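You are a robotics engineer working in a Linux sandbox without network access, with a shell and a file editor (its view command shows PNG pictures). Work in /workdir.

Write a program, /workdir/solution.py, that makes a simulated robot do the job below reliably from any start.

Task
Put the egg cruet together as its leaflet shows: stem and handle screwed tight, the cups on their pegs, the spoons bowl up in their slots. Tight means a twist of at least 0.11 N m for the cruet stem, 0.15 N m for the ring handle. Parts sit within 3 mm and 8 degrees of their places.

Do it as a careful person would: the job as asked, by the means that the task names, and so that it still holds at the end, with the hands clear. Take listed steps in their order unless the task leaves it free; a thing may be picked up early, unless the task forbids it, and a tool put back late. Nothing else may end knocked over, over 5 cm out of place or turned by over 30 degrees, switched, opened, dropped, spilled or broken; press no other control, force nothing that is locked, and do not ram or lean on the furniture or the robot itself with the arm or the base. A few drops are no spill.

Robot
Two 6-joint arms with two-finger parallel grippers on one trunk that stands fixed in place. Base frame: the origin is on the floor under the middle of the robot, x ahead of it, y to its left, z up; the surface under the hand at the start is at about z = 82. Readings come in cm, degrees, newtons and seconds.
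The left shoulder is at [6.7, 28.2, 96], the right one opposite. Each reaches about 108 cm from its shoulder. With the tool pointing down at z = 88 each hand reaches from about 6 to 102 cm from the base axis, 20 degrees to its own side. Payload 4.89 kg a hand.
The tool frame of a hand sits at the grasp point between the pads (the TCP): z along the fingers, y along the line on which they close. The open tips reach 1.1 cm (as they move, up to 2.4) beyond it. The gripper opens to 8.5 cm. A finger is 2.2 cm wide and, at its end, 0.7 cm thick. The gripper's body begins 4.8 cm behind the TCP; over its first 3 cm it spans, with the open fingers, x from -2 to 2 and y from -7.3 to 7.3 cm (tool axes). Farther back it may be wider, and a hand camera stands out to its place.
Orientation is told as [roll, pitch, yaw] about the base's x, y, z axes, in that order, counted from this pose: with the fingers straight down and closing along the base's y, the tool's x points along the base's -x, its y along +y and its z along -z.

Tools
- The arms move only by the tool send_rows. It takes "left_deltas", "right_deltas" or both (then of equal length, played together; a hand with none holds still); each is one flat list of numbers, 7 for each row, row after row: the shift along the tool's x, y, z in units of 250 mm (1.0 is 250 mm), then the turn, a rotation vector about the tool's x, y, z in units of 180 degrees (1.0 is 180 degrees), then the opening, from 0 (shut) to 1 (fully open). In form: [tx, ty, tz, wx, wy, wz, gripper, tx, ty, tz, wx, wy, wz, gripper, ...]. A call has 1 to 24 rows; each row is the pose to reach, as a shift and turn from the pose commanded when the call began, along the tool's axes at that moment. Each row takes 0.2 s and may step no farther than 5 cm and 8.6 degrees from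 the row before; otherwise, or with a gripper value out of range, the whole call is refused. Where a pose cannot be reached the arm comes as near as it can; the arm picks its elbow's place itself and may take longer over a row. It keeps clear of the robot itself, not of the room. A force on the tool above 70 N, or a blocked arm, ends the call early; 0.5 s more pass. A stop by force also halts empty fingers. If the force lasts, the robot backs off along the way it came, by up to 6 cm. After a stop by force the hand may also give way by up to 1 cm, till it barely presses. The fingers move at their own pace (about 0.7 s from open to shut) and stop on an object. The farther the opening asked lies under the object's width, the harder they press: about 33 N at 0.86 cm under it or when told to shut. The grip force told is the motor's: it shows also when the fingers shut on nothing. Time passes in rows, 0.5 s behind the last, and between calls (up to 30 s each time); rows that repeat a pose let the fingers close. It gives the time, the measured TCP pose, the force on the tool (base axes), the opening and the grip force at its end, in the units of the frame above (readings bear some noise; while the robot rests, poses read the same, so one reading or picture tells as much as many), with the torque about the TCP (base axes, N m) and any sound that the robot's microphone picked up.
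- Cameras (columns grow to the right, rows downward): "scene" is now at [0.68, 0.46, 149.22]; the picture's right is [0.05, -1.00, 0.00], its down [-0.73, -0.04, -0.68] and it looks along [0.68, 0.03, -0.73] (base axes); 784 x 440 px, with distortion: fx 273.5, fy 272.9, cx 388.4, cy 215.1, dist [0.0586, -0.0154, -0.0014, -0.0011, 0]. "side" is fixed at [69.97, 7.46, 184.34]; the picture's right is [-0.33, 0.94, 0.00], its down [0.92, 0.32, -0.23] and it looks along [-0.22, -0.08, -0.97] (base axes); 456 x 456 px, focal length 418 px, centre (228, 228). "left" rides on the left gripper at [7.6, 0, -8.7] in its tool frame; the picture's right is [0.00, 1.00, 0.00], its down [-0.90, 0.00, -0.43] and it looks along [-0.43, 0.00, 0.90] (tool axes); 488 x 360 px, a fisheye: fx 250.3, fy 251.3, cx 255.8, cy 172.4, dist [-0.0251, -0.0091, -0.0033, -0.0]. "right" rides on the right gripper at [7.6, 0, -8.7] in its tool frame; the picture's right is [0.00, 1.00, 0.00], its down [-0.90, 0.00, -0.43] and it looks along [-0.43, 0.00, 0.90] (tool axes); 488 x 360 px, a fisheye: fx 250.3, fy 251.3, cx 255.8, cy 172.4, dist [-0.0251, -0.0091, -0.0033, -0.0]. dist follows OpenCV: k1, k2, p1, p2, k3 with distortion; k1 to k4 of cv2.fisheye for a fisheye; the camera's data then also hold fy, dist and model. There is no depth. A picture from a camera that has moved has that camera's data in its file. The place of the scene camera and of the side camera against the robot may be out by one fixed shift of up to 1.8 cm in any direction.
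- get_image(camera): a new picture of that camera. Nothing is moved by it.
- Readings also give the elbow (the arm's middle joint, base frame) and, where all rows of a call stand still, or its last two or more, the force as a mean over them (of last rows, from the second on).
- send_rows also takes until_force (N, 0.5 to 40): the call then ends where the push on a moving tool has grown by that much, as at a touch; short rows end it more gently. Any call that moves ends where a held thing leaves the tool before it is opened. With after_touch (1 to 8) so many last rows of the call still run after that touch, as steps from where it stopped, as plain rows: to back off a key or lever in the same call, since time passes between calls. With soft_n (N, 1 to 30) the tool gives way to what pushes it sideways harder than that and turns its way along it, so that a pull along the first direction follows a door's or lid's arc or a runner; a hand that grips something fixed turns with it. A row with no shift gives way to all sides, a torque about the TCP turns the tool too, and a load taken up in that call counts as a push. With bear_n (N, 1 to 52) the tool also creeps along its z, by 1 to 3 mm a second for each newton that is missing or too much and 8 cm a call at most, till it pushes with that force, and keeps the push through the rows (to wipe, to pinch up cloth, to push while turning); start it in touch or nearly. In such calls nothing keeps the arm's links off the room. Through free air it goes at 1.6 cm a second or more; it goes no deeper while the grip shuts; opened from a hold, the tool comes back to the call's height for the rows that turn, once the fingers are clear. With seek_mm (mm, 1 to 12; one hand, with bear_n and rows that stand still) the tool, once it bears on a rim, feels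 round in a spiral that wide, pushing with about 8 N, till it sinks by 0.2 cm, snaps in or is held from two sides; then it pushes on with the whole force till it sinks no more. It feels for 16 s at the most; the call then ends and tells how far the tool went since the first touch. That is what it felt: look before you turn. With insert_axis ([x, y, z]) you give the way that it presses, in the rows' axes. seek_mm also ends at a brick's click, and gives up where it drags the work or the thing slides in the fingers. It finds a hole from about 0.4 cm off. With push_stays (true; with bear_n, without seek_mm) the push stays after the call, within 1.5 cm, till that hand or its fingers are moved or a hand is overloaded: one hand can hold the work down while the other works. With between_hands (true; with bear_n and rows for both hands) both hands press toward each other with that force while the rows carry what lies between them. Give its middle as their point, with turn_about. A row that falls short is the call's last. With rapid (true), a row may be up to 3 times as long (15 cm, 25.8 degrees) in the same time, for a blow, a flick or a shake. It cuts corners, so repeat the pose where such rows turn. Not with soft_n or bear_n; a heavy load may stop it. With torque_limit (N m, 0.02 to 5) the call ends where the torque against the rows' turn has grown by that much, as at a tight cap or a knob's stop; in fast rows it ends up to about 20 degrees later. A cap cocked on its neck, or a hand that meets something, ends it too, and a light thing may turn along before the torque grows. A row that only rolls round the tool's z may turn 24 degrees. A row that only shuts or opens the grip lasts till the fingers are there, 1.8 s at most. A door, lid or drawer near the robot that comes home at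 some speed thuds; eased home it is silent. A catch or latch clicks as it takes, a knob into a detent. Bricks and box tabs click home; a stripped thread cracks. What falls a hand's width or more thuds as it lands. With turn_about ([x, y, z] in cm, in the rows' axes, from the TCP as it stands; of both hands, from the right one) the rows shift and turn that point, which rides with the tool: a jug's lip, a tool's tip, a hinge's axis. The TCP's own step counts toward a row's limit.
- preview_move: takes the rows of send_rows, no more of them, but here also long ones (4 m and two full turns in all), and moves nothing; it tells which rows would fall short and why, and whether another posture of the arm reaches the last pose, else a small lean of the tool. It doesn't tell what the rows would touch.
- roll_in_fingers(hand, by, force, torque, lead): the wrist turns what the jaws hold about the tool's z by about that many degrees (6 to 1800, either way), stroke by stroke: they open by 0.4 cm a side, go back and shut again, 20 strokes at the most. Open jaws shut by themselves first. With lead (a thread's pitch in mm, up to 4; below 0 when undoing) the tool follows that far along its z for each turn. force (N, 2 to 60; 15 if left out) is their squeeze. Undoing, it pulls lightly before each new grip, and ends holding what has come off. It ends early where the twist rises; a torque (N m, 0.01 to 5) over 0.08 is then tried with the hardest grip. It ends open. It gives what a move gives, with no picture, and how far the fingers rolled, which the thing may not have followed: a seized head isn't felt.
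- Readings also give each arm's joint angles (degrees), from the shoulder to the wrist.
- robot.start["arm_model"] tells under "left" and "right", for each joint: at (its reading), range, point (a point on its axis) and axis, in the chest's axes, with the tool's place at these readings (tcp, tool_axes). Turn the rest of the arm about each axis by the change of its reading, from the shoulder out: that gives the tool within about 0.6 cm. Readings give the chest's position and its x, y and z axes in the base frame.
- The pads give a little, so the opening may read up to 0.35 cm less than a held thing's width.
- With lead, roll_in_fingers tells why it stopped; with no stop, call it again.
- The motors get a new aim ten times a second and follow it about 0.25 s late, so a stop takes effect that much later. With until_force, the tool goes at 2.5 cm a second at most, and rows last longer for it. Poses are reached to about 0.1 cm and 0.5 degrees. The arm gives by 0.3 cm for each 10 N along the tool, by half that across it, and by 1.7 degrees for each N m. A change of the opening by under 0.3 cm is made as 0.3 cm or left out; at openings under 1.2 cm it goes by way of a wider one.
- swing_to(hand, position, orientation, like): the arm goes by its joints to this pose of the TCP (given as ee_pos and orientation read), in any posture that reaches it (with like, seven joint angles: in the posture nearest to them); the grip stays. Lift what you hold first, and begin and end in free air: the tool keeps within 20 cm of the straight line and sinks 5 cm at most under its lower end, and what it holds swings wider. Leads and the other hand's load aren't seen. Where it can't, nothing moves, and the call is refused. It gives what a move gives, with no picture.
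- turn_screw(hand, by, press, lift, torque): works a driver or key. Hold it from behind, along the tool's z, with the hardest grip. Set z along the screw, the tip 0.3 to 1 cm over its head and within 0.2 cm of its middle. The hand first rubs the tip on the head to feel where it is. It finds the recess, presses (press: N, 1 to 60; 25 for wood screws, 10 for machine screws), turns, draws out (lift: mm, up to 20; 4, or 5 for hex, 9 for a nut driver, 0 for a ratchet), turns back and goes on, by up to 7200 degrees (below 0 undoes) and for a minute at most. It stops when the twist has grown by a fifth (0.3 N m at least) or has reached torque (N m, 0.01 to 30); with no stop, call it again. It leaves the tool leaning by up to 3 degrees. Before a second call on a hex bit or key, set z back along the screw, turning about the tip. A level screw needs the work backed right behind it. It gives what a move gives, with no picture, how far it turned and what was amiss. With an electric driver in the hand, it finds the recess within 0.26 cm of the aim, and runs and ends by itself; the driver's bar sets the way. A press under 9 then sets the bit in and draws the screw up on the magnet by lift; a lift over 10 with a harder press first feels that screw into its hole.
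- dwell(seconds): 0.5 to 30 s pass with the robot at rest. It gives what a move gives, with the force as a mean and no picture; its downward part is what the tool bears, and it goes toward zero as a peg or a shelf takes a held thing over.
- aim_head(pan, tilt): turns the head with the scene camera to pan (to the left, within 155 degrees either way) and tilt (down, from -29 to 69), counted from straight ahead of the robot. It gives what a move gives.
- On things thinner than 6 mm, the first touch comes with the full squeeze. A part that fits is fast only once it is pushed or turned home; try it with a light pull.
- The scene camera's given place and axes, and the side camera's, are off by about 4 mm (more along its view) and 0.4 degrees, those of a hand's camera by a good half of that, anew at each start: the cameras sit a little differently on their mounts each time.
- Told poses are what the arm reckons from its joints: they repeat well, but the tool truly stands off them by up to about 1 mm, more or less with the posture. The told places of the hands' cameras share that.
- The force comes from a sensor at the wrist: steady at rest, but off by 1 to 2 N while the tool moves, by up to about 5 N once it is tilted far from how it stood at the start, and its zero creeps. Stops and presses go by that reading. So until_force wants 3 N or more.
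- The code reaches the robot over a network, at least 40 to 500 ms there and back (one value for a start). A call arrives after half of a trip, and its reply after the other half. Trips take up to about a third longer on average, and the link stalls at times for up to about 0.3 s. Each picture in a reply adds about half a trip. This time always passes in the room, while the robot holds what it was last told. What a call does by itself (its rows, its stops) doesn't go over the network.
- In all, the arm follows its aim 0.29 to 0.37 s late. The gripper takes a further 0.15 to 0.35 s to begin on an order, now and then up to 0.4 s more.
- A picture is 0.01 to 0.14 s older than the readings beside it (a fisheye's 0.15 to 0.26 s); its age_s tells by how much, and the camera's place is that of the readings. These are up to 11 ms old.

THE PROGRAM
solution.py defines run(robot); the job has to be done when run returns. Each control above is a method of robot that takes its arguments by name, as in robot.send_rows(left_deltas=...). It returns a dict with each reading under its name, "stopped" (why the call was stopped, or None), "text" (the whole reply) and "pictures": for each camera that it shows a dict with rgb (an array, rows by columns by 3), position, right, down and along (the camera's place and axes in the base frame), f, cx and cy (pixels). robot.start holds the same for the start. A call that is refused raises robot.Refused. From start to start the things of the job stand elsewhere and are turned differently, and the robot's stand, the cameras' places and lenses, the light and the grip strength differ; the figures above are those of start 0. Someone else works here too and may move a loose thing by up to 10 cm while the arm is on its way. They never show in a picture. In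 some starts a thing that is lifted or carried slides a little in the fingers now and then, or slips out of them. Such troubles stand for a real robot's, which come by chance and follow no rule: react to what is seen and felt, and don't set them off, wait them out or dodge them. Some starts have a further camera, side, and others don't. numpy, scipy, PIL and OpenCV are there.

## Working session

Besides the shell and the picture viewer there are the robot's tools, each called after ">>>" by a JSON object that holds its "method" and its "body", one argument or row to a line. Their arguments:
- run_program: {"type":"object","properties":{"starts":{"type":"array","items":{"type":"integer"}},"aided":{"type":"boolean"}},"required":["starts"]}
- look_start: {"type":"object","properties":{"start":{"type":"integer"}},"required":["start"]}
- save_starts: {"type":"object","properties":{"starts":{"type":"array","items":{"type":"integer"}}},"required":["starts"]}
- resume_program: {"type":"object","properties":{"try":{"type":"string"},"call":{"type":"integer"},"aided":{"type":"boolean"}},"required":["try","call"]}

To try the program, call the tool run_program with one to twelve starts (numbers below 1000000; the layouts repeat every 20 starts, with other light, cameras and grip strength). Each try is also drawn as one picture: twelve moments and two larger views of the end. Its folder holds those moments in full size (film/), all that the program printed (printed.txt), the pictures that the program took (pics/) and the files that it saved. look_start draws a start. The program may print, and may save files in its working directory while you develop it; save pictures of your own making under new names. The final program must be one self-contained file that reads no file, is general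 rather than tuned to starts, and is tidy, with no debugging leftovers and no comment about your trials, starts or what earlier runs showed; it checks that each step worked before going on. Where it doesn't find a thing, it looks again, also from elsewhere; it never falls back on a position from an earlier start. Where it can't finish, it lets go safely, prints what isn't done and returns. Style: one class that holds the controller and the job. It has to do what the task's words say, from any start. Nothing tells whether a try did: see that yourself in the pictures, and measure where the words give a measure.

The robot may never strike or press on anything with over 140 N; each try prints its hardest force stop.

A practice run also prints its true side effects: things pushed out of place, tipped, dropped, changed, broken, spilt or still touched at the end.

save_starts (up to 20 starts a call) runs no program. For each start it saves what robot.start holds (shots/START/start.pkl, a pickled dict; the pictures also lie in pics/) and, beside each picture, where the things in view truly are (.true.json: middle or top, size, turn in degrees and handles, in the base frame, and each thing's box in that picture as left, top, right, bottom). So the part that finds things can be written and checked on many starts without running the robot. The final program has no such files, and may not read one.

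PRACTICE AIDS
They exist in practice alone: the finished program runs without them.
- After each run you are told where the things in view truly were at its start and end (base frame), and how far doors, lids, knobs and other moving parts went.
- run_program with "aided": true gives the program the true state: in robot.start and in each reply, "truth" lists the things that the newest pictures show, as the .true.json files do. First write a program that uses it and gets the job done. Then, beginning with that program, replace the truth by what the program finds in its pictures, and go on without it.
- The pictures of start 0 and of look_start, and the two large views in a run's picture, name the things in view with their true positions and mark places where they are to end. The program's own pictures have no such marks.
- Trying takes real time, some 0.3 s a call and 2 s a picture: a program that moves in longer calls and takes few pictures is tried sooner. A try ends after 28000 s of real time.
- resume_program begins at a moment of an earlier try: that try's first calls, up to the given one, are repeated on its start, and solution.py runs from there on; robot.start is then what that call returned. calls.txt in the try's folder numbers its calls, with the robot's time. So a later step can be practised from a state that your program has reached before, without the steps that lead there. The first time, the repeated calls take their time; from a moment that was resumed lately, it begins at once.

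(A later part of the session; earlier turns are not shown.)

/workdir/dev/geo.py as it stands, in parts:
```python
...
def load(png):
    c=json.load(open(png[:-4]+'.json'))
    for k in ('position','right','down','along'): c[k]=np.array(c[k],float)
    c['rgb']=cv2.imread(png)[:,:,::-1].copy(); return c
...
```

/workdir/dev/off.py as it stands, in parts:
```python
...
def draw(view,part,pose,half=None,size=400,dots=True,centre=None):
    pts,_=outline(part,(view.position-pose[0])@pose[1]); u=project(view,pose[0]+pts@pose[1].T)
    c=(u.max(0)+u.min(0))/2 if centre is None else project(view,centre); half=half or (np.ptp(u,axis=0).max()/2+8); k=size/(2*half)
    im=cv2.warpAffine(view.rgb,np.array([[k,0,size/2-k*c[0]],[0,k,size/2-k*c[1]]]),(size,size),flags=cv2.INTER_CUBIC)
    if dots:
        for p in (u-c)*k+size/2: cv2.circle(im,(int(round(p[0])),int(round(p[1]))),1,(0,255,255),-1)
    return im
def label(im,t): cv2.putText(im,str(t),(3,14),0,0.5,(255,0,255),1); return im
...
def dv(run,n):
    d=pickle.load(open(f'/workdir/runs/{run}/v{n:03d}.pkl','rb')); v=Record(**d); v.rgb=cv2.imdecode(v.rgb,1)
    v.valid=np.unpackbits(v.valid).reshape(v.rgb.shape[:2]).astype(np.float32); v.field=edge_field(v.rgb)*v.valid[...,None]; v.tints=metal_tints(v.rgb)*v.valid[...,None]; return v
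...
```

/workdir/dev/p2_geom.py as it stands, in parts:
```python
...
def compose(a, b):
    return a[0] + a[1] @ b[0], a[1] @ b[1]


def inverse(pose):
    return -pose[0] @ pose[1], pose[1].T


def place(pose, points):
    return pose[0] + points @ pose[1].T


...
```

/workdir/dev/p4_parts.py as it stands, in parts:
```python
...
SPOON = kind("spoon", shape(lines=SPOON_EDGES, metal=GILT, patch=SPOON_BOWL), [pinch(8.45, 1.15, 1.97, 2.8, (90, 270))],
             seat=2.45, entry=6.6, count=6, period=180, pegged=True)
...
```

```bash
cd /workdir/dev; ./L 017_80 454 572 '.' 135
```

```text
> fetch t=454 handle
> plan t=454 handle@<[61.19 24.89 83.99] z[-0.99 -0.09 -0.11] x[0.09 -1. -0.]>
= {hand=left grasp={pinch={height=3.80} spin=90 lean=-60 slant=36.17} seat=None target=<[41.47 -2.6 82.] x[-0.97 0.26 0.]> cost=13.95}
> carry t=454 handle@<[61.19 24.89 83.99] z[-0.99 -0.09 -0.11] x[0.09 -1. -0.]>
> take t=454 left handle@<[61.19 24.89 83.99] z[-0.99 -0.09 -0.11] x[0.09 -1. -0.]>
> approach t=454 left handle@<[61.19 24.89 83.99] z[-0.99 -0.09 -0.11] x[0.09 -1. -0.]>
. t=456.7 l n=8 [55.68 28.18 99.22] [-0.2 0.0 -64.7] F [0.1 -0.4 -0.1] Tz 0.0 w 8.52
. view 61 left
. t=460.0 l n=12 [55.02 24.4 88.08] [0.0 -36.3 5.0] F [-1.1 -0.1 0.2] Tz 0.0 w 5.49
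. view 62 left
. likeness 0.70
. TRUE confirm handle true-model [0.13 -0.08 -0.13] tilt 98/98 yaw -85.0/-86
. t=462.8 l n=9 {until_force: 5} [56.73 24.56 85.5] [0.0 -37.5 3.9] F [-0.8 0.2 0.3] Tz -0.03 w 5.49
= <[-0.06 2.11 4.16] z[0.03 -0.87 -0.5] x[0.02 -0.5 0.87]>
. t=464.1 l n=1 [56.72 24.57 85.5] [0.0 -37.5 3.9] F [-1.1 0.4 0.4] Tz -0.01 w 3.96
. t=465.4 l n=3 [56.73 24.56 87.71] [0.0 -37.5 3.9] F [-0.7 -0.1 -1.1] Tz -0.05 w 3.96
= <[-0.06 2.05 4.17] z[0.03 -0.87 -0.5] x[0.01 -0.5 0.87]>
> lower t=465 left handle@<[61.11 24.88 84.01] z[-0.99 -0.07 -0.13] x[0.07 -1. -0.03]>
. t=471.0 l n=24 [41.04 -4.62 88.35] [-0.1 60.1 -103.2] F [-2.2 -0.6 -0.2] Tz -0.29 w 3.96
. view 63 left
. fit [view63] <[41.51 -2.62 84.13] x[-0.97 0.26 -0.]> moved [0 0 -0.05] score 0.71 [0.71]
. fit [view63] <[41.51 -2.6 84.03] x[-0.97 0.26 -0.]> moved [0 0.02 0.35] score 0.65 [0.65]
. fit [view63] <[41.56 -2.39 83.22] z[-0.01 -0.05 1.] x[-0.97 0.26 0.]> moved [0.05 0.23 0.04] score 0.44 [0.44]
. fit [view63] <[41.46 -2.85 82.65] z[0.01 0.04 1.] x[-0.97 0.26 -0.]> moved [-0.05 -0.23 -0.03] score 0.26 [0.26]
. fit [view63] <[41.52 -2.59 82.08] z[0 -0.01 1.] x[-0.97 0.26 -0.]> moved [0.01 0.03 -0.11] score 0.17 [0.17]
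. TRUE hold0 handle true-model [-0.01 0.02 -0.05] tilt 1/0 yaw 167.0/165
. t=472.4 l n=2 [41.05 -4.63 86.73] [-0.1 60.1 -103.2] F [-2.3 -0.8 -0.2] Tz -0.3 w 3.96
. t=474.3 l n=6 {until_force: 4} [40.96 -4.63 86.3] [0.0 60.1 -103.2] F [-1.6 -0.6 0.4] Tz -0.24 w 3.96 STOP6 force
= <[-0.06 2.05 4.17] z[0.03 -0.87 -0.5] x[0.01 -0.5 0.87]>
. t=475.8 l n=1 [40.96 -4.54 86.29] [0.0 60.1 -103.1] F [-1.5 -0.7 -0.2] Tz -0.2 w 5.53
. t=477.2 l n=3 [40.3 -7.18 87.82] [0.0 60.1 -103.2] F [-2.1 -0.1 -0.2] Tz -0.3 w 5.53
. view 64 left
. fit [view64] <[41.49 -2.55 81.97] x[-0.97 0.23 0.]> moved [0.02 0.05 -0.03] score 0.55 [0.55]
. likeness 0.55
. TRUE confirm handle true-model [0.01 -0.05 0.06] tilt 0/0 yaw 167.0/166
> fetch t=477 handle
> plan t=477 handle@<[41.47 -2.6 82.] x[-0.97 0.26 0.]>
= {hand=left grasp={pinch={height=4.80} spin=180 lean=0 slant=0.00} seat=0 target=<[61.46 -2.28 95.5] x[-0.87 0.49 0.]> cost=1.92}
> carry t=477 handle@<[41.47 -2.6 82.] x[-0.97 0.26 0.]>
> take t=477 left handle@<[41.47 -2.6 82.] x[-0.97 0.26 0.]>
> approach t=477 left handle@<[41.47 -2.6 82.] x[-0.97 0.26 0.]>
. t=480.6 l n=10 [41.44 -2.06 95.3] [0.0 0.2 -85.0] F [-0.3 -0.5 -0.4] Tz 0.0 w 8.52
. view 65 left
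. t=483.8 l n=11 [41.49 -2.58 91.58] [-0.2 0.2 -15.2] F [0.0 0.0 0.0] Tz 0.02 w 2.56
. view 66 left
. fit [view65,view66] <[41.4 -2.5 82.] x[-0.97 0.24 0.]> moved [-0.06 0.1 0.] score 0.48 [0.44 0.52]
. likeness 0.48
. TRUE confirm handle true-model [0.1 -0.1 0.03] tilt 0/0 yaw 167.0/166
. t=486.9 l n=11 {until_force: 5} [41.4 -2.48 87.56] [-0.1 -0.3 -14.1] F [0.0 -0.2 0.1] Tz 0.02 w 2.56
= <[0 0 5.55] z[0 0 -1.] x[1. 0 0.]>
. t=488.4 l n=1 [41.4 -2.47 87.56] [0.0 -0.3 -13.6] F [-0.4 -0.3 0.1] Tz 0.02 w 0.72
. t=489.9 l n=4 [41.41 -2.47 90.95] [-0.1 -0.3 -13.6] F [0.3 -0.2 -0.9] Tz 0.0 w 0.72
= <[0.01 -0.03 5.56] z[-0.01 0 -1.] x[1. 0 -0.01]>
> lower t=490 left handle@<[41.4 -2.5 82.] x[-0.97 0.24 0.]>
. t=492.1 l n=7 [61.49 -2.31 103.81] [0.1 0.2 -29.1] F [-0.5 -0.3 -0.7] Tz 0.01 w 0.72
. view 67 left
. fit [view67] <[61.33 -2.24 98.59] z[0.03 -0.02 1.] x[-0.87 0.49 0.04]> moved [-0.12 0.06 0.34] score 0.56 [0.56]
. fit [view67] <[61.54 -2.36 98.09] z[-0.01 0 1.] x[-0.87 0.49 -0.01]> moved [0.09 -0.05 0.34] score 0.50 [0.5]
. fit [view67] <[61.47 -2.32 97.05] x[-0.87 0.49 0.]> moved [0.03 -0.02 -0.2] score 0.19 [0.19]
. fit [view67] <[61.49 -2.33 97.] x[-0.87 0.49 0.]> moved [0.04 -0.02 0.25] score 0.19 [0.19]
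. fit [view67] <[61.19 -2.16 96.22] z[0.05 -0.03 1.] x[-0.87 0.49 0.05]> moved [-0.26 0.15 -0.03] score 0.05 [0.05]
. TRUE hold0 handle true-model [0.13 -0.07 0.08] tilt 1/1 yaw 151.0/151
. t=493.4 l n=2 [61.52 -2.35 102.27] [-0.1 -0.7 -29.1] F [-0.2 -0.3 -0.5] Tz 0.02 w 0.72
. t=495.7 l n=10 {until_force: 4} [61.43 -2.18 101.43] [0.2 0.0 -28.6] F [-0.2 0.2 -0.5] Tz 0.02 w 0.72 STOP8 force
. t=501.0 l n=2 {bear_n: 8 seek_mm: 4} [61.35 -2.08 100.95] [-0.1 -0.4 -28.6] F [3.3 -3.7 -1.1] Tz 0.0 w 0.72 STOP stopped in row 2 (le
. TEXT the left tool went since the first touch: [-0.04 0.06 0.0]
= <[0.01 -0.03 5.56] z[-0.01 0 -1.] x[1. 0 -0.01]>
. t=502.3 l n=1 [61.28 -1.99 100.94] [-0.1 -0.4 -28.6] F [0.1 -0.3 0.1] Tz 0.0 w 2.64
. t=503.6 l n=3 [61.28 -2.01 105.04] [-0.1 -0.4 -28.6] F [-0.1 -0.2 -0.4] Tz 0.02 w 2.64
. view 68 left
. fit [view68] <[61.33 -2.1 95.6] x[-0.88 0.47 0.]> moved [-0.13 0.18 0.1] score 0.45 [0.45]
. likeness 0.45
. TRUE confirm handle true-model [0.17 -0.1 -0.17] tilt 0/0 yaw 151.0/152
> screw t=504 handle@<[61.46 -2.28 95.5] x[-0.87 0.49 0.]>
. t=505.0 l n=2 [61.46 -2.21 105.11] [-0.1 -0.4 -29.1] F [-0.4 -0.5 -0.4] Tz 0.01 w 5.24
. view 69 left
. fit [view69] <[61.41 -2.12 95.48] x[-0.89 0.46 0.]> moved [-0.06 0.17 -0.02] score 0.33 [0.33]
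. likeness 0.33
. TRUE confirm handle true-model [0.09 -0.08 -0.05] tilt 0/0 yaw 151.0/152
. t=507.9 l n=10 {until_force: 5} [61.45 -2.28 101.09] [0.2 0.3 -29.1] F [0.3 -0.5 0.4] Tz 0.01 w 5.24
> twist t=508 left 4
= 0.02
. t=514.0 l n=1 [61.48 -2.23 101.1] [0.3 0.3 -29.0] F [1.2 1.9 0.4] Tz 0.02 w 0.72
. t=517.1 l n=12 {bear_n: 4 torque_limit: 0.1} [61.42 -2.2 101.07] [-0.1 0.0 -117.8] F [0.3 1.3 4.5] Tz 0.02 w 0.72
. t=519.2 l n=1 [61.4 -2.21 101.07] [-0.1 0.0 -117.9] F [0.1 -0.6 0.0] Tz 0.0 w 5.24
. t=521.9 l n=10 [61.52 -2.35 100.87] [-0.4 0.3 62.4] F [-0.3 -0.2 -0.1] Tz 0.0 w 5.24
. t=523.4 l n=1 [61.4 -2.3 100.87] [-0.2 0.3 62.4] F [-3.6 3.4 0.5] Tz 0.01 w 0.72
. t=529.0 l n=24 {bear_n: 4 torque_limit: 0.1} [61.72 -2.13 100.82] [0.0 0.3 -117.6] F [4.5 6.6 4.2] Tz -0.01 w 0.72
. t=531.1 l n=1 [61.73 -2.14 100.82] [0.0 0.1 -117.7] F [-0.4 -0.1 -0.3] Tz -0.01 w 5.2
. t=533.8 l n=10 [61.28 -2.52 100.92] [0.2 -0.1 62.5] F [-0.1 0.1 -0.7] Tz 0.0 w 5.2
. t=535.5 l n=1 [61.43 -2.58 100.91] [0.1 -0.1 62.4] F [4.5 -3.4 -0.5] Tz -0.04 w 0.75
. t=544.2 l n=24 {bear_n: 4 torque_limit: 0.1} [61.53 -2.65 101.12] [0.9 -0.1 -117.6] F [8.6 -4.5 4.1] Tz 0.05 w 0.75
. t=546.6 l n=1 [61.67 -2.76 101.1] [0.6 -0.1 -117.5] F [-0.2 -0.1 -0.2] Tz 0.01 w 5.24
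. t=549.3 l n=10 [61.09 -1.99 100.76] [0.6 0.3 62.0] F [-0.2 -0.2 -0.5] Tz 0.0 w 5.24
. t=551.0 l n=1 [61.31 -2.1 100.96] [-0.3 -0.2 62.4] F [7.6 -4.1 2.4] Tz 0.1 w 0.81
. t=556.5 l n=24 {bear_n: 4 torque_limit: 0.1} [60.75 -1.89 101.49] [-2.0 -0.3 -117.7] F [-10.6 4.0 5.8] Tz 0.13 w 0.92
. t=559.1 l n=1 [60.44 -1.76 101.33] [-2.8 -0.2 -117.1] F [-3.8 0.5 -1.6] Tz 0.03 w 5.32
. t=561.8 l n=10 [62.17 -2.61 101.03] [-2.3 -0.2 61.6] F [3.1 -0.8 0.2] Tz -0.06 w 5.24
. t=563.5 l n=1 [62.07 -2.6 101.01] [-2.0 0.0 61.5] F [0.1 -0.1 0.0] Tz 0.0 w 0.0
!! screw Setback the handle does not come tight
> recover t=564
. t=565.0 l n=1 [62.07 -2.6 101.0] [-2.0 0.0 61.5] F [-0.5 -0.2 -0.1] Tz -0.01 w 1.2
. t=567.5 l n=5 {until_force: 10} [61.98 -2.53 105.01] [-2.0 0.0 61.5] F [0.1 -0.3 -0.7] Tz 0.0 w 1.2
> screw t=568 handle@<[61.46 -2.28 95.5] x[-0.87 0.49 0.]>
. t=571.1 l n=14 [61.42 -2.27 105.1] [0.4 -0.1 -29.1] F [-0.2 -0.4 -0.5] Tz -0.01 w 5.2
. view 70 left
. fit [view70] <[61.4 -1.98 95.31] x[-0.85 0.53 0.]> moved [-0.06 0.31 -0.19] score 0.19 [0.19]
> forget t=571 handle@<[61.46 -2.28 95.5] x[-0.87 0.49 0.]>
. TRUE lost handle true-model [-2.66 2.38 -0.17] tilt 0/0 yaw 57.0/151
!! screw Setback the handle is not where it was
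> recover t=571
```

```bash
cd /workdir/dev; for s in 97 90 82 84; do ./L 017_$s 0 2000 'found.*handle' 130 | head -5; echo; done; ./L 017_96 484 500 . 150; grep -h "STOP" ../runs/017_start80/log.txt | sed 's/.*STOP//' | sed -E 's/row [0-9]+//' | sort | uniq -c | sort -rn | head -8; head -c 900 ../runs/017_start80/calls.txt | tail -c 400; grep -rh "commanded pose" ../runs/0{08,09,10,11,12,13}*/*.txt | cut -c1-420 | sed -E 's/.*(stopped in row)/\1/' | awk '{k=$0; gsub(/[0-9.-]+/,"",k); if(!(k in s)){s[k]=1; print}}' | head -8
```

```text
. found 0.48 handle@<[75.63 33.41 82.94] z[-0.34 -0.94 0.03] x[0.82 -0.28 0.5]>
. found 0.47 handle@<[75.49 33.59 82.77] z[-0.18 -0.98 0.02] x[0.98 -0.18 0.09]>
. found 0.45 handle@<[75.45 33.59 82.85] z[0.11 -0.99 0.03] x[0.65 0.05 -0.76]>
. found 0.49 handle@<[75.55 33.41 82.97] z[-0.3 -0.96 0.02] x[0.78 -0.23 0.59]>
. found 0.46 handle@<[75.5 33.46 83.03] z[-0.26 -0.96 -0.04] x[0.71 -0.22 0.67]>

. found 0.48 handle@<[72.42 18.67 83.17] z[-0.43 -0.9 0.04] x[0.8 -0.36 0.47]>
. found 0.45 handle@<[72.45 18.68 83.14] z[-0.43 -0.9 0.01] x[0.78 -0.37 0.51]>
. found 0.46 handle@<[72.39 18.99 82.91] z[0 -1. 0.01] x[0.64 0 -0.77]>
. found 0.47 handle@<[72.23 18.64 83.27] z[-0.06 -0.99 0.12] x[0.63 -0.13 -0.76]>
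. found 0.51 handle@<[72.36 18.88 82.98] z[-0.02 -1. 0.07] x[0.67 -0.06 -0.74]>

. found 0.46 handle@<[74.83 17.93 83.54] z[0.22 -0.97 0.1] x[0.72 0.09 -0.68]>
. found 0.45 handle@<[74.63 17.92 83.49] z[0.25 -0.96 0.1] x[0.66 0.09 -0.75]>
. found 0.49 handle@<[74.8 17.94 83.7] z[0.21 -0.98 0.05] x[0.71 0.12 -0.7]>
. found 0.47 handle@<[76.6 6.48 83.51] z[-0.09 1. 0.03] x[-0.63 -0.07 0.77]>
. found 0.59 handle@<[58.38 13.01 82.76] x[-0.11 0.99 0.]>

. found 0.55 handle@<[68.05 29.31 84.07] z[0.23 -0.97 -0.11] x[0.97 0.23 -0.05]>
. found 0.55 handle@<[68.02 29.3 84.26] z[0.25 -0.95 -0.17] x[0.97 0.24 0.06]>
. found 0.55 handle@<[68.02 29.33 84.2] z[0.22 -0.97 -0.13] x[0.97 0.23 -0.05]>
. found 0.57 handle@<[68.01 29.31 84.21] z[0.23 -0.96 -0.17] x[0.97 0.24 -0.05]>
. found 0.54 handle@<[68.03 29.31 84.12] z[0.23 -0.96 -0.13] x[0.97 0.23 -0.02]>

. t=484.6 r n=6 {until_force: 4} [39.05 -21.99 84.66] [-0.6 32.8 29.7] F [0.1 1.9 0.0] Tz 0.1 w 3.95 STOP6 force
= <[-0.01 1.97 2.97] z[0.01 -0.77 0.64] x[-0.01 0.64 0.77]>
. t=485.9 r n=1 [39.05 -21.99 84.67] [-0.6 32.8 29.7] F [0.0 1.7 0.6] Tz 0.08 w 5.53
. t=487.3 r n=3 [41.38 -20.61 88.9] [-0.6 32.8 29.7] F [-0.3 2.2 0.1] Tz 0.13 w 5.53
. view 64 right
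. likeness 0.68
. TRUE confirm handle true-model [-0.08 0 0.04] tilt 98/95 yaw -58.0/-57
> fetch t=487 handle
> plan t=487 handle@<[41.77 -20.33 83.04] z[-0.86 -0.5 -0.12] x[0.5 -0.87 0.]>
= {hand=right grasp={pinch={height=3.80} spin=90 lean=-60 slant=37.00} seat=None target=<[39.3 -21.76 82.] x[-1. 0 0.]> cost=14.22}
> carry t=487 handle@<[41.77 -20.33 83.04] z[-0.86 -0.5 -0.12] x[0.5 -0.87 0.]>
> take t=487 right handle@<[41.77 -20.33 83.04] z[-0.86 -0.5 -0.12] x[0.5 -0.87 0.]>
> approach t=487 right handle@<[41.77 -20.33 83.04] z[-0.86 -0.5 -0.12] x[0.5 -0.87 0.]>
. t=491.3 r n=12 [37.99 -21.82 90.98] [0.0 -0.1 -40.1] F [0.6 0.7 -0.4] Tz 0.01 w 8.53
. view 65 right
. t=494.1 r n=12 [36.84 -23.1 88.09] [8.7 -26.6 10.9] F [1.8 0.1 -0.3] Tz 0.07 w 5.53
. TEXT right hand out of reach approached as far as the arm can: row 9 (row 9: the arm would meet the robots body; short by 0.3 cm and 5.0 degrees)
!! approach Setback the right hand fell short
!! take Setback the right hand fell short
!! carry Setback the right hand fell short
!! fetch Setback the right hand fell short
> recover t=494
. t=496.7 r n=6 {until_force: 10} [35.19 -23.99 91.55] [8.7 -26.5 10.9] F [1.1 0.1 -0.3] Tz 0.03 w 5.53
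> fetch t=497 handle
> plan t=497 handle@<[41.77 -20.33 83.04] z[-0.86 -0.5 -0.12] x[0.5 -0.87 0.]>
= {hand=right grasp={pinch={height=3.80} spin=90 lean=-60 slant=37.00} seat=None target=<[39.3 -21.76 82.] x[-1. 0 0.]> cost=14.22}
> carry t=497 handle@<[41.77 -20.33 83.04] z[-0.86 -0.5 -0.12] x[0.5 -0.87 0.]>
> take t=497 right handle@<[41.77 -20.33 83.04] z[-0.86 -0.5 -0.12] x[0.5 -0.87 0.]>
> approach t=497 right handle@<[41.77 -20.33 83.04] z[-0.86 -0.5 -0.12] x[0.5 -0.87 0.]>
      4  stopped in  (right hand): the force on the tool changed by as much as was asked; the commanded pose now lies on the row's line, as far along as 
      4  stopped in  (left hand): the force on the tool changed by as much as was asked; the commanded pose now lies on the row's line, as far along as th
      3  stopped in  (left hand): it sank and bears again, or is held from two sides; the commanded pose is now the measured one
      2  stopped in  (right hand): the force on the tool changed by as much as was asked; the commanded pose now lies on the row's line, as far along as t
      2  stopped in  (right hand): it sank and bears again, or is held from two sides; the commanded pose is now the measured one
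      1  stopped in  (left hand): the torque grew by the amount asked; the commanded pose is now the measured one
      1  stopped in  (left hand): the force on the tool changed by as much as was asked; the commanded pose now lies on the row's line, as far along as t
rows
27 43.6 s get_image
28 46.2 s send_rows
29 46.3 s get_image
30 49.0 s send_rows
31 49.1 s get_image
32 72.3 s send_rows
33 72.4 s get_image
34 75.1 s send_rows
35 75.2 s get_image
36 77.9 s send_rows
37 78.0 s get_image
38 89.2 s send_rows
39 92.0 s send_rows
40 92.1 s get_image
41 94.7 s send_rows
42 94.8 s get_image
43 97.5 s send_rows
44 97.5 s get_image
45 99.2 s send_rows
46 99.3 s get_istopped in row 12 (left hand): the force on the tool changed by as much as was asked; the commanded pose now lies on the row's line, as far along as the tool got
```

```bash
cd /workdir/dev; ./L 017_99 132 290 't=|TRUE' 125 | grep -v -E '^> (take|approach|plan|fetch|twist)' | head -75
```

```text
> screw t=132 stem@<[67.24 -1.26 84.9] x[0.78 -0.63 0.]>
. t=135.5 l n=13 [67.27 -1.3 100.38] [0.1 0.0 65.3] F [-0.1 0.6 -0.4] Tz 0.0 w 3.44
. TRUE confirm stem true-model [0.02 0.04 -0.09] tilt 0/0 yaw -124.0/-39
. t=140.0 l n=18 {until_force: 5} [67.28 -1.3 92.1] [0.1 0.0 65.2] F [-0.3 0.4 0.6] Tz 0.01 w 3.44
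. t=145.9 l n=1 [67.29 -1.32 92.07] [-0.4 -0.2 65.3] F [0.8 -0.2 0.6] Tz 0.04 w 2.08
. t=151.4 l n=24 {bear_n: 4 torque_limit: 0.1} [67.37 -1.21 92.0] [-0.3 -0.2 -115.3] F [2.6 -0.1 2.6] Tz 0.04 w 2.04
. t=153.3 l n=1 [67.37 -1.21 92.0] [-0.3 -0.3 -115.3] F [-0.4 0.3 0.2] Tz 0.01 w 3.44
. t=156.0 l n=10 [67.13 -1.33 91.89] [0.1 0.0 64.8] F [0.0 0.5 -0.2] Tz 0.0 w 3.44
. t=157.5 l n=1 [67.19 -1.38 91.93] [-0.1 0.0 64.8] F [2.8 -1.0 0.1] Tz -0.01 w 2.04
. t=164.2 l n=24 {bear_n: 4 torque_limit: 0.1} [67.33 -1.11 91.87] [0.0 0.0 -114.9] F [4.1 4.7 3.8] Tz 0.04 w 2.04
. t=166.2 l n=1 [67.34 -1.1 91.87] [0.0 -0.1 -115.0] F [-0.3 -0.1 0.0] Tz 0.01 w 3.44
. t=168.8 l n=10 [67.0 -1.49 91.85] [0.0 -0.3 65.3] F [0.2 0.3 0.3] Tz 0.02 w 3.44
. t=170.3 l n=1 [67.07 -1.51 91.85] [-0.2 -0.3 65.3] F [2.5 -1.2 -0.1] Tz -0.01 w 2.04
. t=178.7 l n=24 {bear_n: 4 torque_limit: 0.1} [67.27 -1.25 91.8] [0.0 0.2 -115.2] F [4.8 4.8 3.5] Tz 0.04 w 2.04
. t=180.4 l n=1 [67.28 -1.24 91.8] [0.0 0.2 -115.3] F [0.1 0.2 -0.3] Tz 0.01 w 3.44
. t=183.1 l n=10 [66.95 -1.51 91.89] [0.1 0.3 65.0] F [0.0 -0.3 -0.3] Tz 0.01 w 3.44
. t=184.6 l n=1 [67.01 -1.56 91.93] [0.0 0.3 64.9] F [2.7 -1.4 0.4] Tz 0.0 w 2.04
. t=190.5 l n=24 {bear_n: 4 torque_limit: 0.1} [67.09 -1.43 91.88] [-0.1 -0.2 -114.6] F [2.7 2.5 3.7] Tz 0.04 w 2.04
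. t=192.2 l n=1 [67.09 -1.43 91.88] [-0.1 -0.2 -114.8] F [0.0 -0.4 0.2] Tz 0.02 w 3.44
. t=194.9 l n=10 [67.09 -1.32 91.79] [0.2 -0.4 65.4] F [-0.1 0.1 0.5] Tz 0.03 w 3.44
. t=196.2 l n=1 [67.13 -1.35 91.8] [0.1 -0.4 65.3] F [0.2 0.0 0.4] Tz 0.01 w 2.04
. t=201.7 l n=24 {bear_n: 4 torque_limit: 0.1} [66.99 -1.6 91.74] [-0.2 -0.7 -114.8] F [-2.2 -7.1 3.4] Tz 0.04 w 2.04
. t=203.7 l n=1 [66.99 -1.62 91.75] [-0.2 -0.6 -114.8] F [0.0 0.1 -0.2] Tz 0.02 w 3.44
. t=206.3 l n=10 [67.38 -0.96 91.84] [-0.1 -0.4 65.1] F [0.1 0.2 -0.2] Tz 0.0 w 3.44
. t=207.8 l n=1 [67.3 -0.92 91.84] [0.1 -0.4 65.0] F [-2.7 1.9 0.4] Tz 0.01 w 2.04
. t=216.8 l n=24 {bear_n: 4 torque_limit: 0.1} [67.11 -1.14 91.79] [-0.1 -0.5 -90.3] F [-0.1 0.2 0.4] Tz -0.06 w 2.04 STOP22 
. t=217.7 l n=1 [67.08 -1.15 91.79] [-0.1 -0.3 -93.2] F [-1.9 0.9 0.2] Tz 0.11 w 2.04
. t=218.6 l n=1 [67.03 -1.17 91.77] [-0.2 -0.1 -96.8] F [-4.8 1.0 0.2] Tz 0.16 w 2.04
. t=219.5 l n=1 [66.99 -1.18 91.76] [-0.1 0.3 -100.2] F [-4.5 0.8 0.3] Tz 0.17 w 2.04
. t=220.4 l n=1 [66.96 -1.15 91.79] [-0.1 0.3 -103.7] F [-5.6 1.2 0.5] Tz 0.22 w 2.04
. t=221.3 l n=1 [66.93 -1.13 91.79] [-0.1 0.2 -107.2] F [-7.0 1.1 1.1] Tz 0.25 w 2.04
. t=222.2 l n=1 [66.87 -1.13 91.78] [-0.1 0.1 -110.6] F [-7.0 0.3 1.3] Tz 0.24 w 2.04
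. t=223.2 l n=1 [66.99 -1.13 91.76] [0.1 -0.1 -114.2] F [-2.1 -0.5 0.6] Tz 0.28 w 2.04
. t=227.8 l n=1 [67.12 -1.17 91.73] [0.8 -0.4 -114.7] F [-0.5 0.2 -0.3] Tz 0.01 w 3.44
. t=230.6 l n=10 [67.26 -1.23 92.05] [0.4 -0.1 65.9] F [-0.2 0.6 -0.4] Tz 0.0 w 3.44
. t=232.1 l n=1 [67.08 -1.16 92.05] [0.7 -0.1 65.9] F [-4.9 3.0 1.9] Tz 0.03 w 2.04
. t=233.0 l n=1 [67.18 -1.2 92.05] [0.0 -0.1 63.2] F [-3.6 1.6 -0.2] Tz 0.46 w 2.04
. t=237.6 l n=1 [67.3 -1.3 92.06] [-0.7 0.1 62.1] F [-0.5 0.2 -0.1] Tz 0.02 w 3.44
. t=239.3 l n=5 [67.26 -1.28 100.36] [-0.7 0.1 62.1] F [-0.6 -0.1 -0.5] Tz 0.01 w 3.44
= {hand=left grasp={pinch={height=4.00} spin=345 lean=10 slant=10.00} seat=2 target=<[61.03 1.51 83.4] x[0.99 -0.16 0.]> cost
> carry t=239 cup@<[73.92 -17.61 82.76] x[1. 0 0.]>
. t=244.9 l n=15 [73.03 -17.29 92.03] [0.1 -9.8 -15.0] F [0.1 -0.3 -0.5] Tz 0.03 w 5.64
. TRUE confirm cup true-model [-0.05 -0.1 0.04] tilt 0/0 yaw -84.0/0
. t=248.4 l n=13 {until_force: 5} [73.88 -17.45 87.43] [0.1 -9.8 -15.0] F [-0.3 0.0 -0.3] Tz 0.02 w 5.64
. t=250.3 l n=1 [73.88 -17.45 87.46] [0.1 -9.8 -15.0] F [-0.7 0.1 -0.1] Tz 0.03 w 4.0
. t=251.7 l n=3 [73.89 -17.47 89.62] [0.1 -9.9 -15.0] F [-0.5 -0.2 -1.0] Tz 0.03 w 4.0
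> lower t=252 left cup@<[73.95 -17.5 82.95] x[1. 0 0.]>
. t=255.8 l n=16 [60.96 1.55 90.95] [0.1 -9.9 -23.8] F [-0.1 0.1 -0.4] Tz 0.01 w 4.0
. TRUE hold0 cup true-model [-0.02 0.01 0.06] tilt 0/0 yaw -93.0/-9
. t=257.1 l n=2 [60.96 1.57 89.58] [0.1 -9.8 -24.3] F [-0.7 -0.1 -0.6] Tz 0.04 w 4.0
. t=258.9 l n=12 {until_force: 4} [60.98 1.53 89.16] [0.1 -9.9 -24.3] F [-0.4 -0.5 -0.2] Tz 0.02 w 4.0 STOP6 force
. t=276.2 l n=2 {bear_n: 8 seek_mm: 4} [60.96 1.65 89.14] [-0.3 -9.9 -24.1] F [-2.3 -2.7 7.4] Tz 0.01 w 4.0
. t=277.3 l n=2 [60.95 1.69 89.93] [-0.2 -9.7 -24.1] F [-0.2 -0.1 -0.6] Tz 0.01 w 4.0
. TRUE hold0 cup true-model [0 -0.03 0.08] tilt 0/0 yaw -94.0/-9
. t=278.6 l n=2 [60.97 1.55 89.57] [0.0 -10.2 -24.1] F [-0.8 -0.1 -0.9] Tz 0.04 w 4.0
. t=280.4 l n=12 {until_force: 4} [60.95 1.57 89.12] [0.4 -9.4 -23.7] F [0.1 0.2 0.6] Tz 0.02 w 4.0 STOP6 force
```

```bash
cd /workdir/dev; ./L 017_89 690 1060 'TRUE|seek|until_force: 4|^!! (lower|app|take|carry)|^> (hunt|measure|forget|rec)|found|^= .hand|thud|view.*,view.*,view' 140 | sed -E 's/ Tz .* w / w /; s/grasp=.pinch=.height=[0-9.]*. //; s/ x\[[^]]*\]//'
```

```text
> measure_plate t=697
. fit [view70,view71,view72] <[64.58 -5.42 92.03]> moved [-0.02 0.07 -0.07] score 0.40 [0.39 0.45 0.35]
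. fit [view70,view71,view72] <[64.58 -5.42 92.04]> moved [-0.01 0.07 -0.06] score 0.38 [0.39 0.42 0.35]
. fit [view70,view71,view72] <[64.59 -5.42 92.03]> moved [-0.01 0.07 -0.07] score 0.38 [0.38 0.42 0.35]
. fit [view70,view71,view72] <[64.59 -5.43 92.06]> moved [0 0.06 -0.04] score 0.54 [0.51 0.56 0.54]
. fit [view70,view71,view72] <[64.58 -5.43 92.05]> moved [-0.02 0.06 -0.05] score 0.41 [0.4 0.46 0.36]
. fit [view70,view71,view72] <[64.58 -5.42 92.04]> moved [-0.01 0.07 -0.06] score 0.41 [0.4 0.46 0.37]
. fit [view70,view71,view72] <[64.58 -5.42 92.03]> moved [-0.01 0.07 -0.07] score 0.40 [0.39 0.45 0.37]
= {hand=right spin=270 lean=0 slant=0.00} seat=3 target=<[60.81 -5.8 85.85]> cost=5.94}
. TRUE confirm spoon true-model [0.05 0.06 0.31] tilt 0/0 yaw -83.0/102
. TRUE hold0 spoon true-model [0.05 -0.05 0.36] tilt 0/0 yaw -89.0/96
. TRUE hold1 spoon true-model [0.06 -0.05 0.18] tilt 0/0 yaw -89.0/96
. t=736.0 r n=23 {until_force: 4} [60.87 -5.75 95.37] [0.1 0.3 5.2] F [-0.1 -0.1 0.9] w 2.01 STOP23 force
. TRUE confirm spoon true-model [0.11 -0.03 0.35] tilt 0/0 yaw -90.0/90
= {hand=left spin=270 lean=10 slant=10.00} seat=1 target=<[66.17 -1.97 85.85]> cost=7.40}
. TRUE confirm spoon true-model [0.05 0.05 0.06] tilt 0/0 yaw -83.0/92
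. TRUE hold0 spoon true-model [-0.01 -0.09 0.08] tilt 0/0 yaw 160.0/-25
. TRUE hold1 spoon true-model [-0.02 -0.12 0.02] tilt 0/1 yaw 160.0/-25
. t=769.0 l n=23 {until_force: 4} [66.3 -1.65 102.08] [-0.2 -10.9 -115.0] F [0.2 0.6 0.6] w 2.01 STOP7 force
. TRUE hold0 spoon true-model [-0.07 -0.09 0.03] tilt 1/0 yaw 160.0/-25
. TRUE hold1 spoon true-model [-0.08 -0.11 -0.05] tilt 1/0 yaw 160.0/-25
. t=774.7 l n=23 {until_force: 4} [66.27 -1.75 102.1] [0.3 -10.8 -115.1] F [0.3 0.5 0.1] w 2.01 STOP7 force
. TRUE hold0 spoon true-model [-0.06 -0.12 -0.02] tilt 0/0 yaw 160.0/-25
. TRUE hold1 spoon true-model [-0.06 -0.12 -0.04] tilt 0/0 yaw 160.0/-25
. t=783.8 l n=23 {until_force: 4} [66.4 -1.59 95.49] [0.0 -11.4 -115.0] F [0.3 0.7 0.5] w 2.01 STOP23 force
. TRUE confirm spoon true-model [-0.11 -0.17 0.08] tilt 0/0 yaw 160.0/-23
= {hand=left spin=270 lean=10 slant=10.00} seat=2 target=<[62.39 -2.33 85.85]> cost=7.57}
. TRUE confirm spoon true-model [0.12 0.01 0.08] tilt 0/0 yaw -83.0/90
. TRUE hold0 spoon true-model [0.12 -0.01 0.12] tilt 0/0 yaw -138.0/35
. TRUE hold1 spoon true-model [0.14 -0.04 0.04] tilt 0/0 yaw -138.0/35
. t=810.2 l n=23 {until_force: 4} [62.29 -2.17 102.11] [0.0 -10.2 -54.6] F [0.0 0.6 -0.3] w 2.01 STOP7 force
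. TRUE hold0 spoon true-model [0.1 -0.02 0.06] tilt 0/0 yaw -138.0/35
. TRUE hold1 spoon true-model [0.1 -0.02 0.11] tilt 0/0 yaw -138.0/35
. t=819.4 l n=23 {until_force: 4} [62.29 -2.11 95.5] [0.0 -10.2 -54.6] F [0.1 0.5 -0.3] w 2.01 STOP23 force
. TRUE confirm spoon true-model [0.08 -0.12 0.34] tilt 0/0 yaw -138.0/36
= {hand=right spin=270 lean=10 slant=10.00} seat=5 target=<[66.8 -8.52 85.85]> cost=7.90}
. TRUE confirm spoon true-model [0.12 0 0.14] tilt 0/0 yaw -83.0/96
. TRUE hold0 spoon true-model [-0.02 0.07 0.2] tilt 0/0 yaw 37.0/-144
. TRUE hold1 spoon true-model [0 0.05 0.07] tilt 0/0 yaw 37.0/-144
. t=852.6 r n=23 {until_force: 4} [66.88 -8.57 102.07] [-0.1 -9.6 125.5] F [0.4 -0.2 0.6] w 1.96 STOP7 force
. TRUE hold0 spoon true-model [-0.05 0.07 0.04] tilt 1/0 yaw 37.0/-144
. TRUE hold1 spoon true-model [-0.04 0.06 0.03] tilt 1/0 yaw 37.0/-144
. t=858.4 r n=23 {until_force: 4} [66.83 -8.57 102.06] [-0.1 -9.6 125.5] F [0.3 0.1 0.3] w 1.96 STOP7 force
. TRUE hold0 spoon true-model [-0.06 0.07 0.03] tilt 1/0 yaw 37.0/-144
. TRUE hold1 spoon true-model [-0.03 0.03 0.02] tilt 1/1 yaw 37.0/-144
. t=864.0 r n=23 {until_force: 4} [67.0 -8.69 102.05] [-0.1 -8.7 125.4] F [0.6 0.5 0.2] w 1.96 STOP6 force
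. TRUE hold0 spoon true-model [-0.03 -0.02 0.03] tilt 2/0 yaw 36.0/-145
. TRUE hold1 spoon true-model [-0.07 0.04 0.06] tilt 2/1 yaw 36.0/-145
. t=869.7 r n=23 {until_force: 4} [66.79 -8.58 102.06] [-0.1 -9.5 125.4] F [0.2 -0.1 0.7] w 1.96 STOP7 force
. TRUE hold0 spoon true-model [-0.02 0.09 0.04] tilt 1/0 yaw 36.0/-145
. TRUE hold1 spoon true-model [-0.01 0.07 0.04] tilt 1/0 yaw 36.0/-145
. t=875.7 r n=23 {until_force: 4} [67.07 -8.85 102.06] [0.0 -9.4 125.4] F [0.6 0.0 0.4] w 1.96 STOP7 force
. TRUE hold0 spoon true-model [-0.07 0.05 0.05] tilt 1/0 yaw 36.0/-145
. TRUE hold1 spoon true-model [-0.07 0.04 0.05] tilt 1/0 yaw 36.0/-145
. t=881.6 r n=23 {until_force: 4} [66.7 -8.39 102.07] [0.0 -9.4 125.4] F [0.3 -0.3 0.9] w 1.96 STOP7 force
!! lower Setback the spoon does not go onto its seat
!! carry Setback the spoon does not go onto its seat
> recover t=883
. TRUE hold0 spoon true-model [-0.02 0.1 0.17] tilt 1/1 yaw 36.0/-145
. TRUE hold1 spoon true-model [-0.03 0.12 0.04] tilt 1/2 yaw 36.0/-145
. t=892.6 r n=6 {until_force: 4} [44.76 -7.72 91.55] [0.0 -9.7 125.3] F [0.4 0.1 0.4] w 1.96 STOP6 force
> forget t=893 spoon@<[44.73 -7.81 81.93] z[-0.01 0.02 1.]>
= {hand=left spin=270 lean=10 slant=10.00} seat=4 target=<[63.02 -8.88 85.85]> cost=8.33}
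. TRUE confirm spoon true-model [0.03 -0.04 0.18] tilt 0/0 yaw -83.0/90
. TRUE hold0 spoon true-model [0.03 0.07 0.16] tilt 0/0 yaw -18.0/155
. TRUE hold1 spoon true-model [0.03 0.06 0.07] tilt 0/0 yaw -18.0/155
. t=925.9 l n=23 {until_force: 4} [62.97 -9.09 102.07] [-0.4 -9.7 66.1] F [0.0 0.7 0.1] w 2.01 STOP8 force
. TRUE hold0 spoon true-model [0.05 0.08 0.08] tilt 0/0 yaw -17.0/156
. TRUE hold1 spoon true-model [0.05 0.08 0.08] tilt 0/0 yaw -17.0/156
. t=931.6 l n=23 {until_force: 4} [62.92 -9.07 102.06] [-0.3 -9.7 66.1] F [0.1 0.3 1.1] w 2.01 STOP7 force
. TRUE hold0 spoon true-model [0.08 0.07 0.08] tilt 0/0 yaw -17.0/156
. TRUE hold1 spoon true-model [0.08 0.06 0.1] tilt 0/0 yaw -17.0/156
. t=941.0 l n=23 {until_force: 4} [62.88 -9.17 95.46] [-0.3 -9.7 65.6] F [-0.2 0.6 0.6] w 2.01 STOP23 force
. TRUE confirm spoon true-model [0 0.01 0.35] tilt 0/0 yaw -18.0/162
= {hand=left spin=270 lean=10 slant=10.00} seat=0 target=<[68.38 -5.06 85.85]> cost=9.03}
. TRUE confirm spoon true-model [0.1 -0.01 0.18] tilt 0/0 yaw -83.0/103
. TRUE hold0 spoon true-model [-0.08 0.04 0.23] tilt 0/0 yaw 90.0/-84
. TRUE hold1 spoon true-model [-0.11 0.04 0.03] tilt 0/0 yaw 90.0/-84
. t=973.2 l n=23 {until_force: 4} [68.58 -5.11 102.08] [0.1 -10.6 -174.4] F [0.1 0.0 0.3] w 2.01 STOP7 force
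. TRUE hold0 spoon true-model [-0.14 0 0.09] tilt 1/0 yaw 90.0/-84
. TRUE hold1 spoon true-model [-0.15 0 0.11] tilt 1/0 yaw 90.0/-84
. t=979.0 l n=23 {until_force: 4} [68.56 -5.01 102.07] [0.1 -10.6 -174.4] F [0.1 0.4 0.4] w 2.01 STOP7 force
. TRUE hold0 spoon true-model [-0.1 0.03 0.04] tilt 1/0 yaw 89.0/-85
. TRUE hold1 spoon true-model [-0.13 0.03 0.05] tilt 1/0 yaw 89.0/-85
. t=984.7 l n=23 {until_force: 4} [68.69 -5.03 102.1] [0.0 -11.0 -174.3] F [0.2 0.5 0.3] w 2.01 STOP7 force
. TRUE hold0 spoon true-model [-0.12 -0.04 0.08] tilt 1/0 yaw 90.0/-84
. TRUE hold1 spoon true-model [-0.1 -0.04 0.19] tilt 1/0 yaw 90.0/-84
. t=990.7 l n=23 {until_force: 4} [68.48 -5.12 102.09] [0.1 -10.6 -174.4] F [0.2 0.5 0.1] w 2.01 STOP8 force
. TRUE hold0 spoon true-model [-0.17 0.04 0.19] tilt 1/0 yaw 90.0/-84
. TRUE hold1 spoon true-model [-0.18 0.04 0.06] tilt 1/0 yaw 90.0/-84
. t=1000.0 l n=23 {until_force: 4} [68.83 -5.05 95.48] [0.0 -11.1 -174.3] F [0.0 0.0 1.2] w 2.01 STOP23 force
. TRUE confirm spoon true-model [-0.07 0.03 0.18] tilt 0/0 yaw 91.0/-91
> hunt t=1003 spoon
. found 0.75 spoon@<[43.25 -9.46 82.09] z[0.7 -0.71 0.06]>
= {hand=right spin=270 lean=40 slant=46.69} seat=5 target=<[66.8 -8.52 85.85]> cost=14.06}
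> forget t=1053 spoon@<[43.25 -9.46 82.09] z[0.7 -0.71 0.06]>
. TRUE lost spoon true-model [-6.65 5.8 -0.18] tilt 89/87 yaw -137.0/46
!! approach Setback the spoon is not where it was
!! take Setback the spoon is not where it was
!! carry Setback the spoon is not where it was
> recover t=1053
> hunt t=1056 spoon
```

```bash
cd /workdir/dev; cat > t27.py <<'EOF'
from off import *
ims=[]
for run in ('017_start89','017_start82'):
    last=-5
    for f in sorted(glob.glob(f'/workdir/runs/{run}/h*.pkl')):
        name,pinch,hold=pickle.load(open(f,'rb')); n=int(f[-7:-4])
        if name!='spoon': continue
        new=n>last+1; last=n
        if not new: continue
        v=dv(run,n); P=compose(v.tool,inverse(hold))
        if P[0][2]<93: continue
        ims.append(label(draw(v,SPOON.look,P,half=55,size=330,dots=False,centre=place(P,np.array([0,0,1.5]))),run[-2:]+' %d'%n))
ims=ims[:4]+ims[-4:]
cv2.imwrite('/workdir/v/a.png',np.vstack([np.hstack(ims[i:i+4]) for i in range(0,len(ims),4)])[...,::-1])
EOF
python3 t27.py
```

```text
(no output)
```

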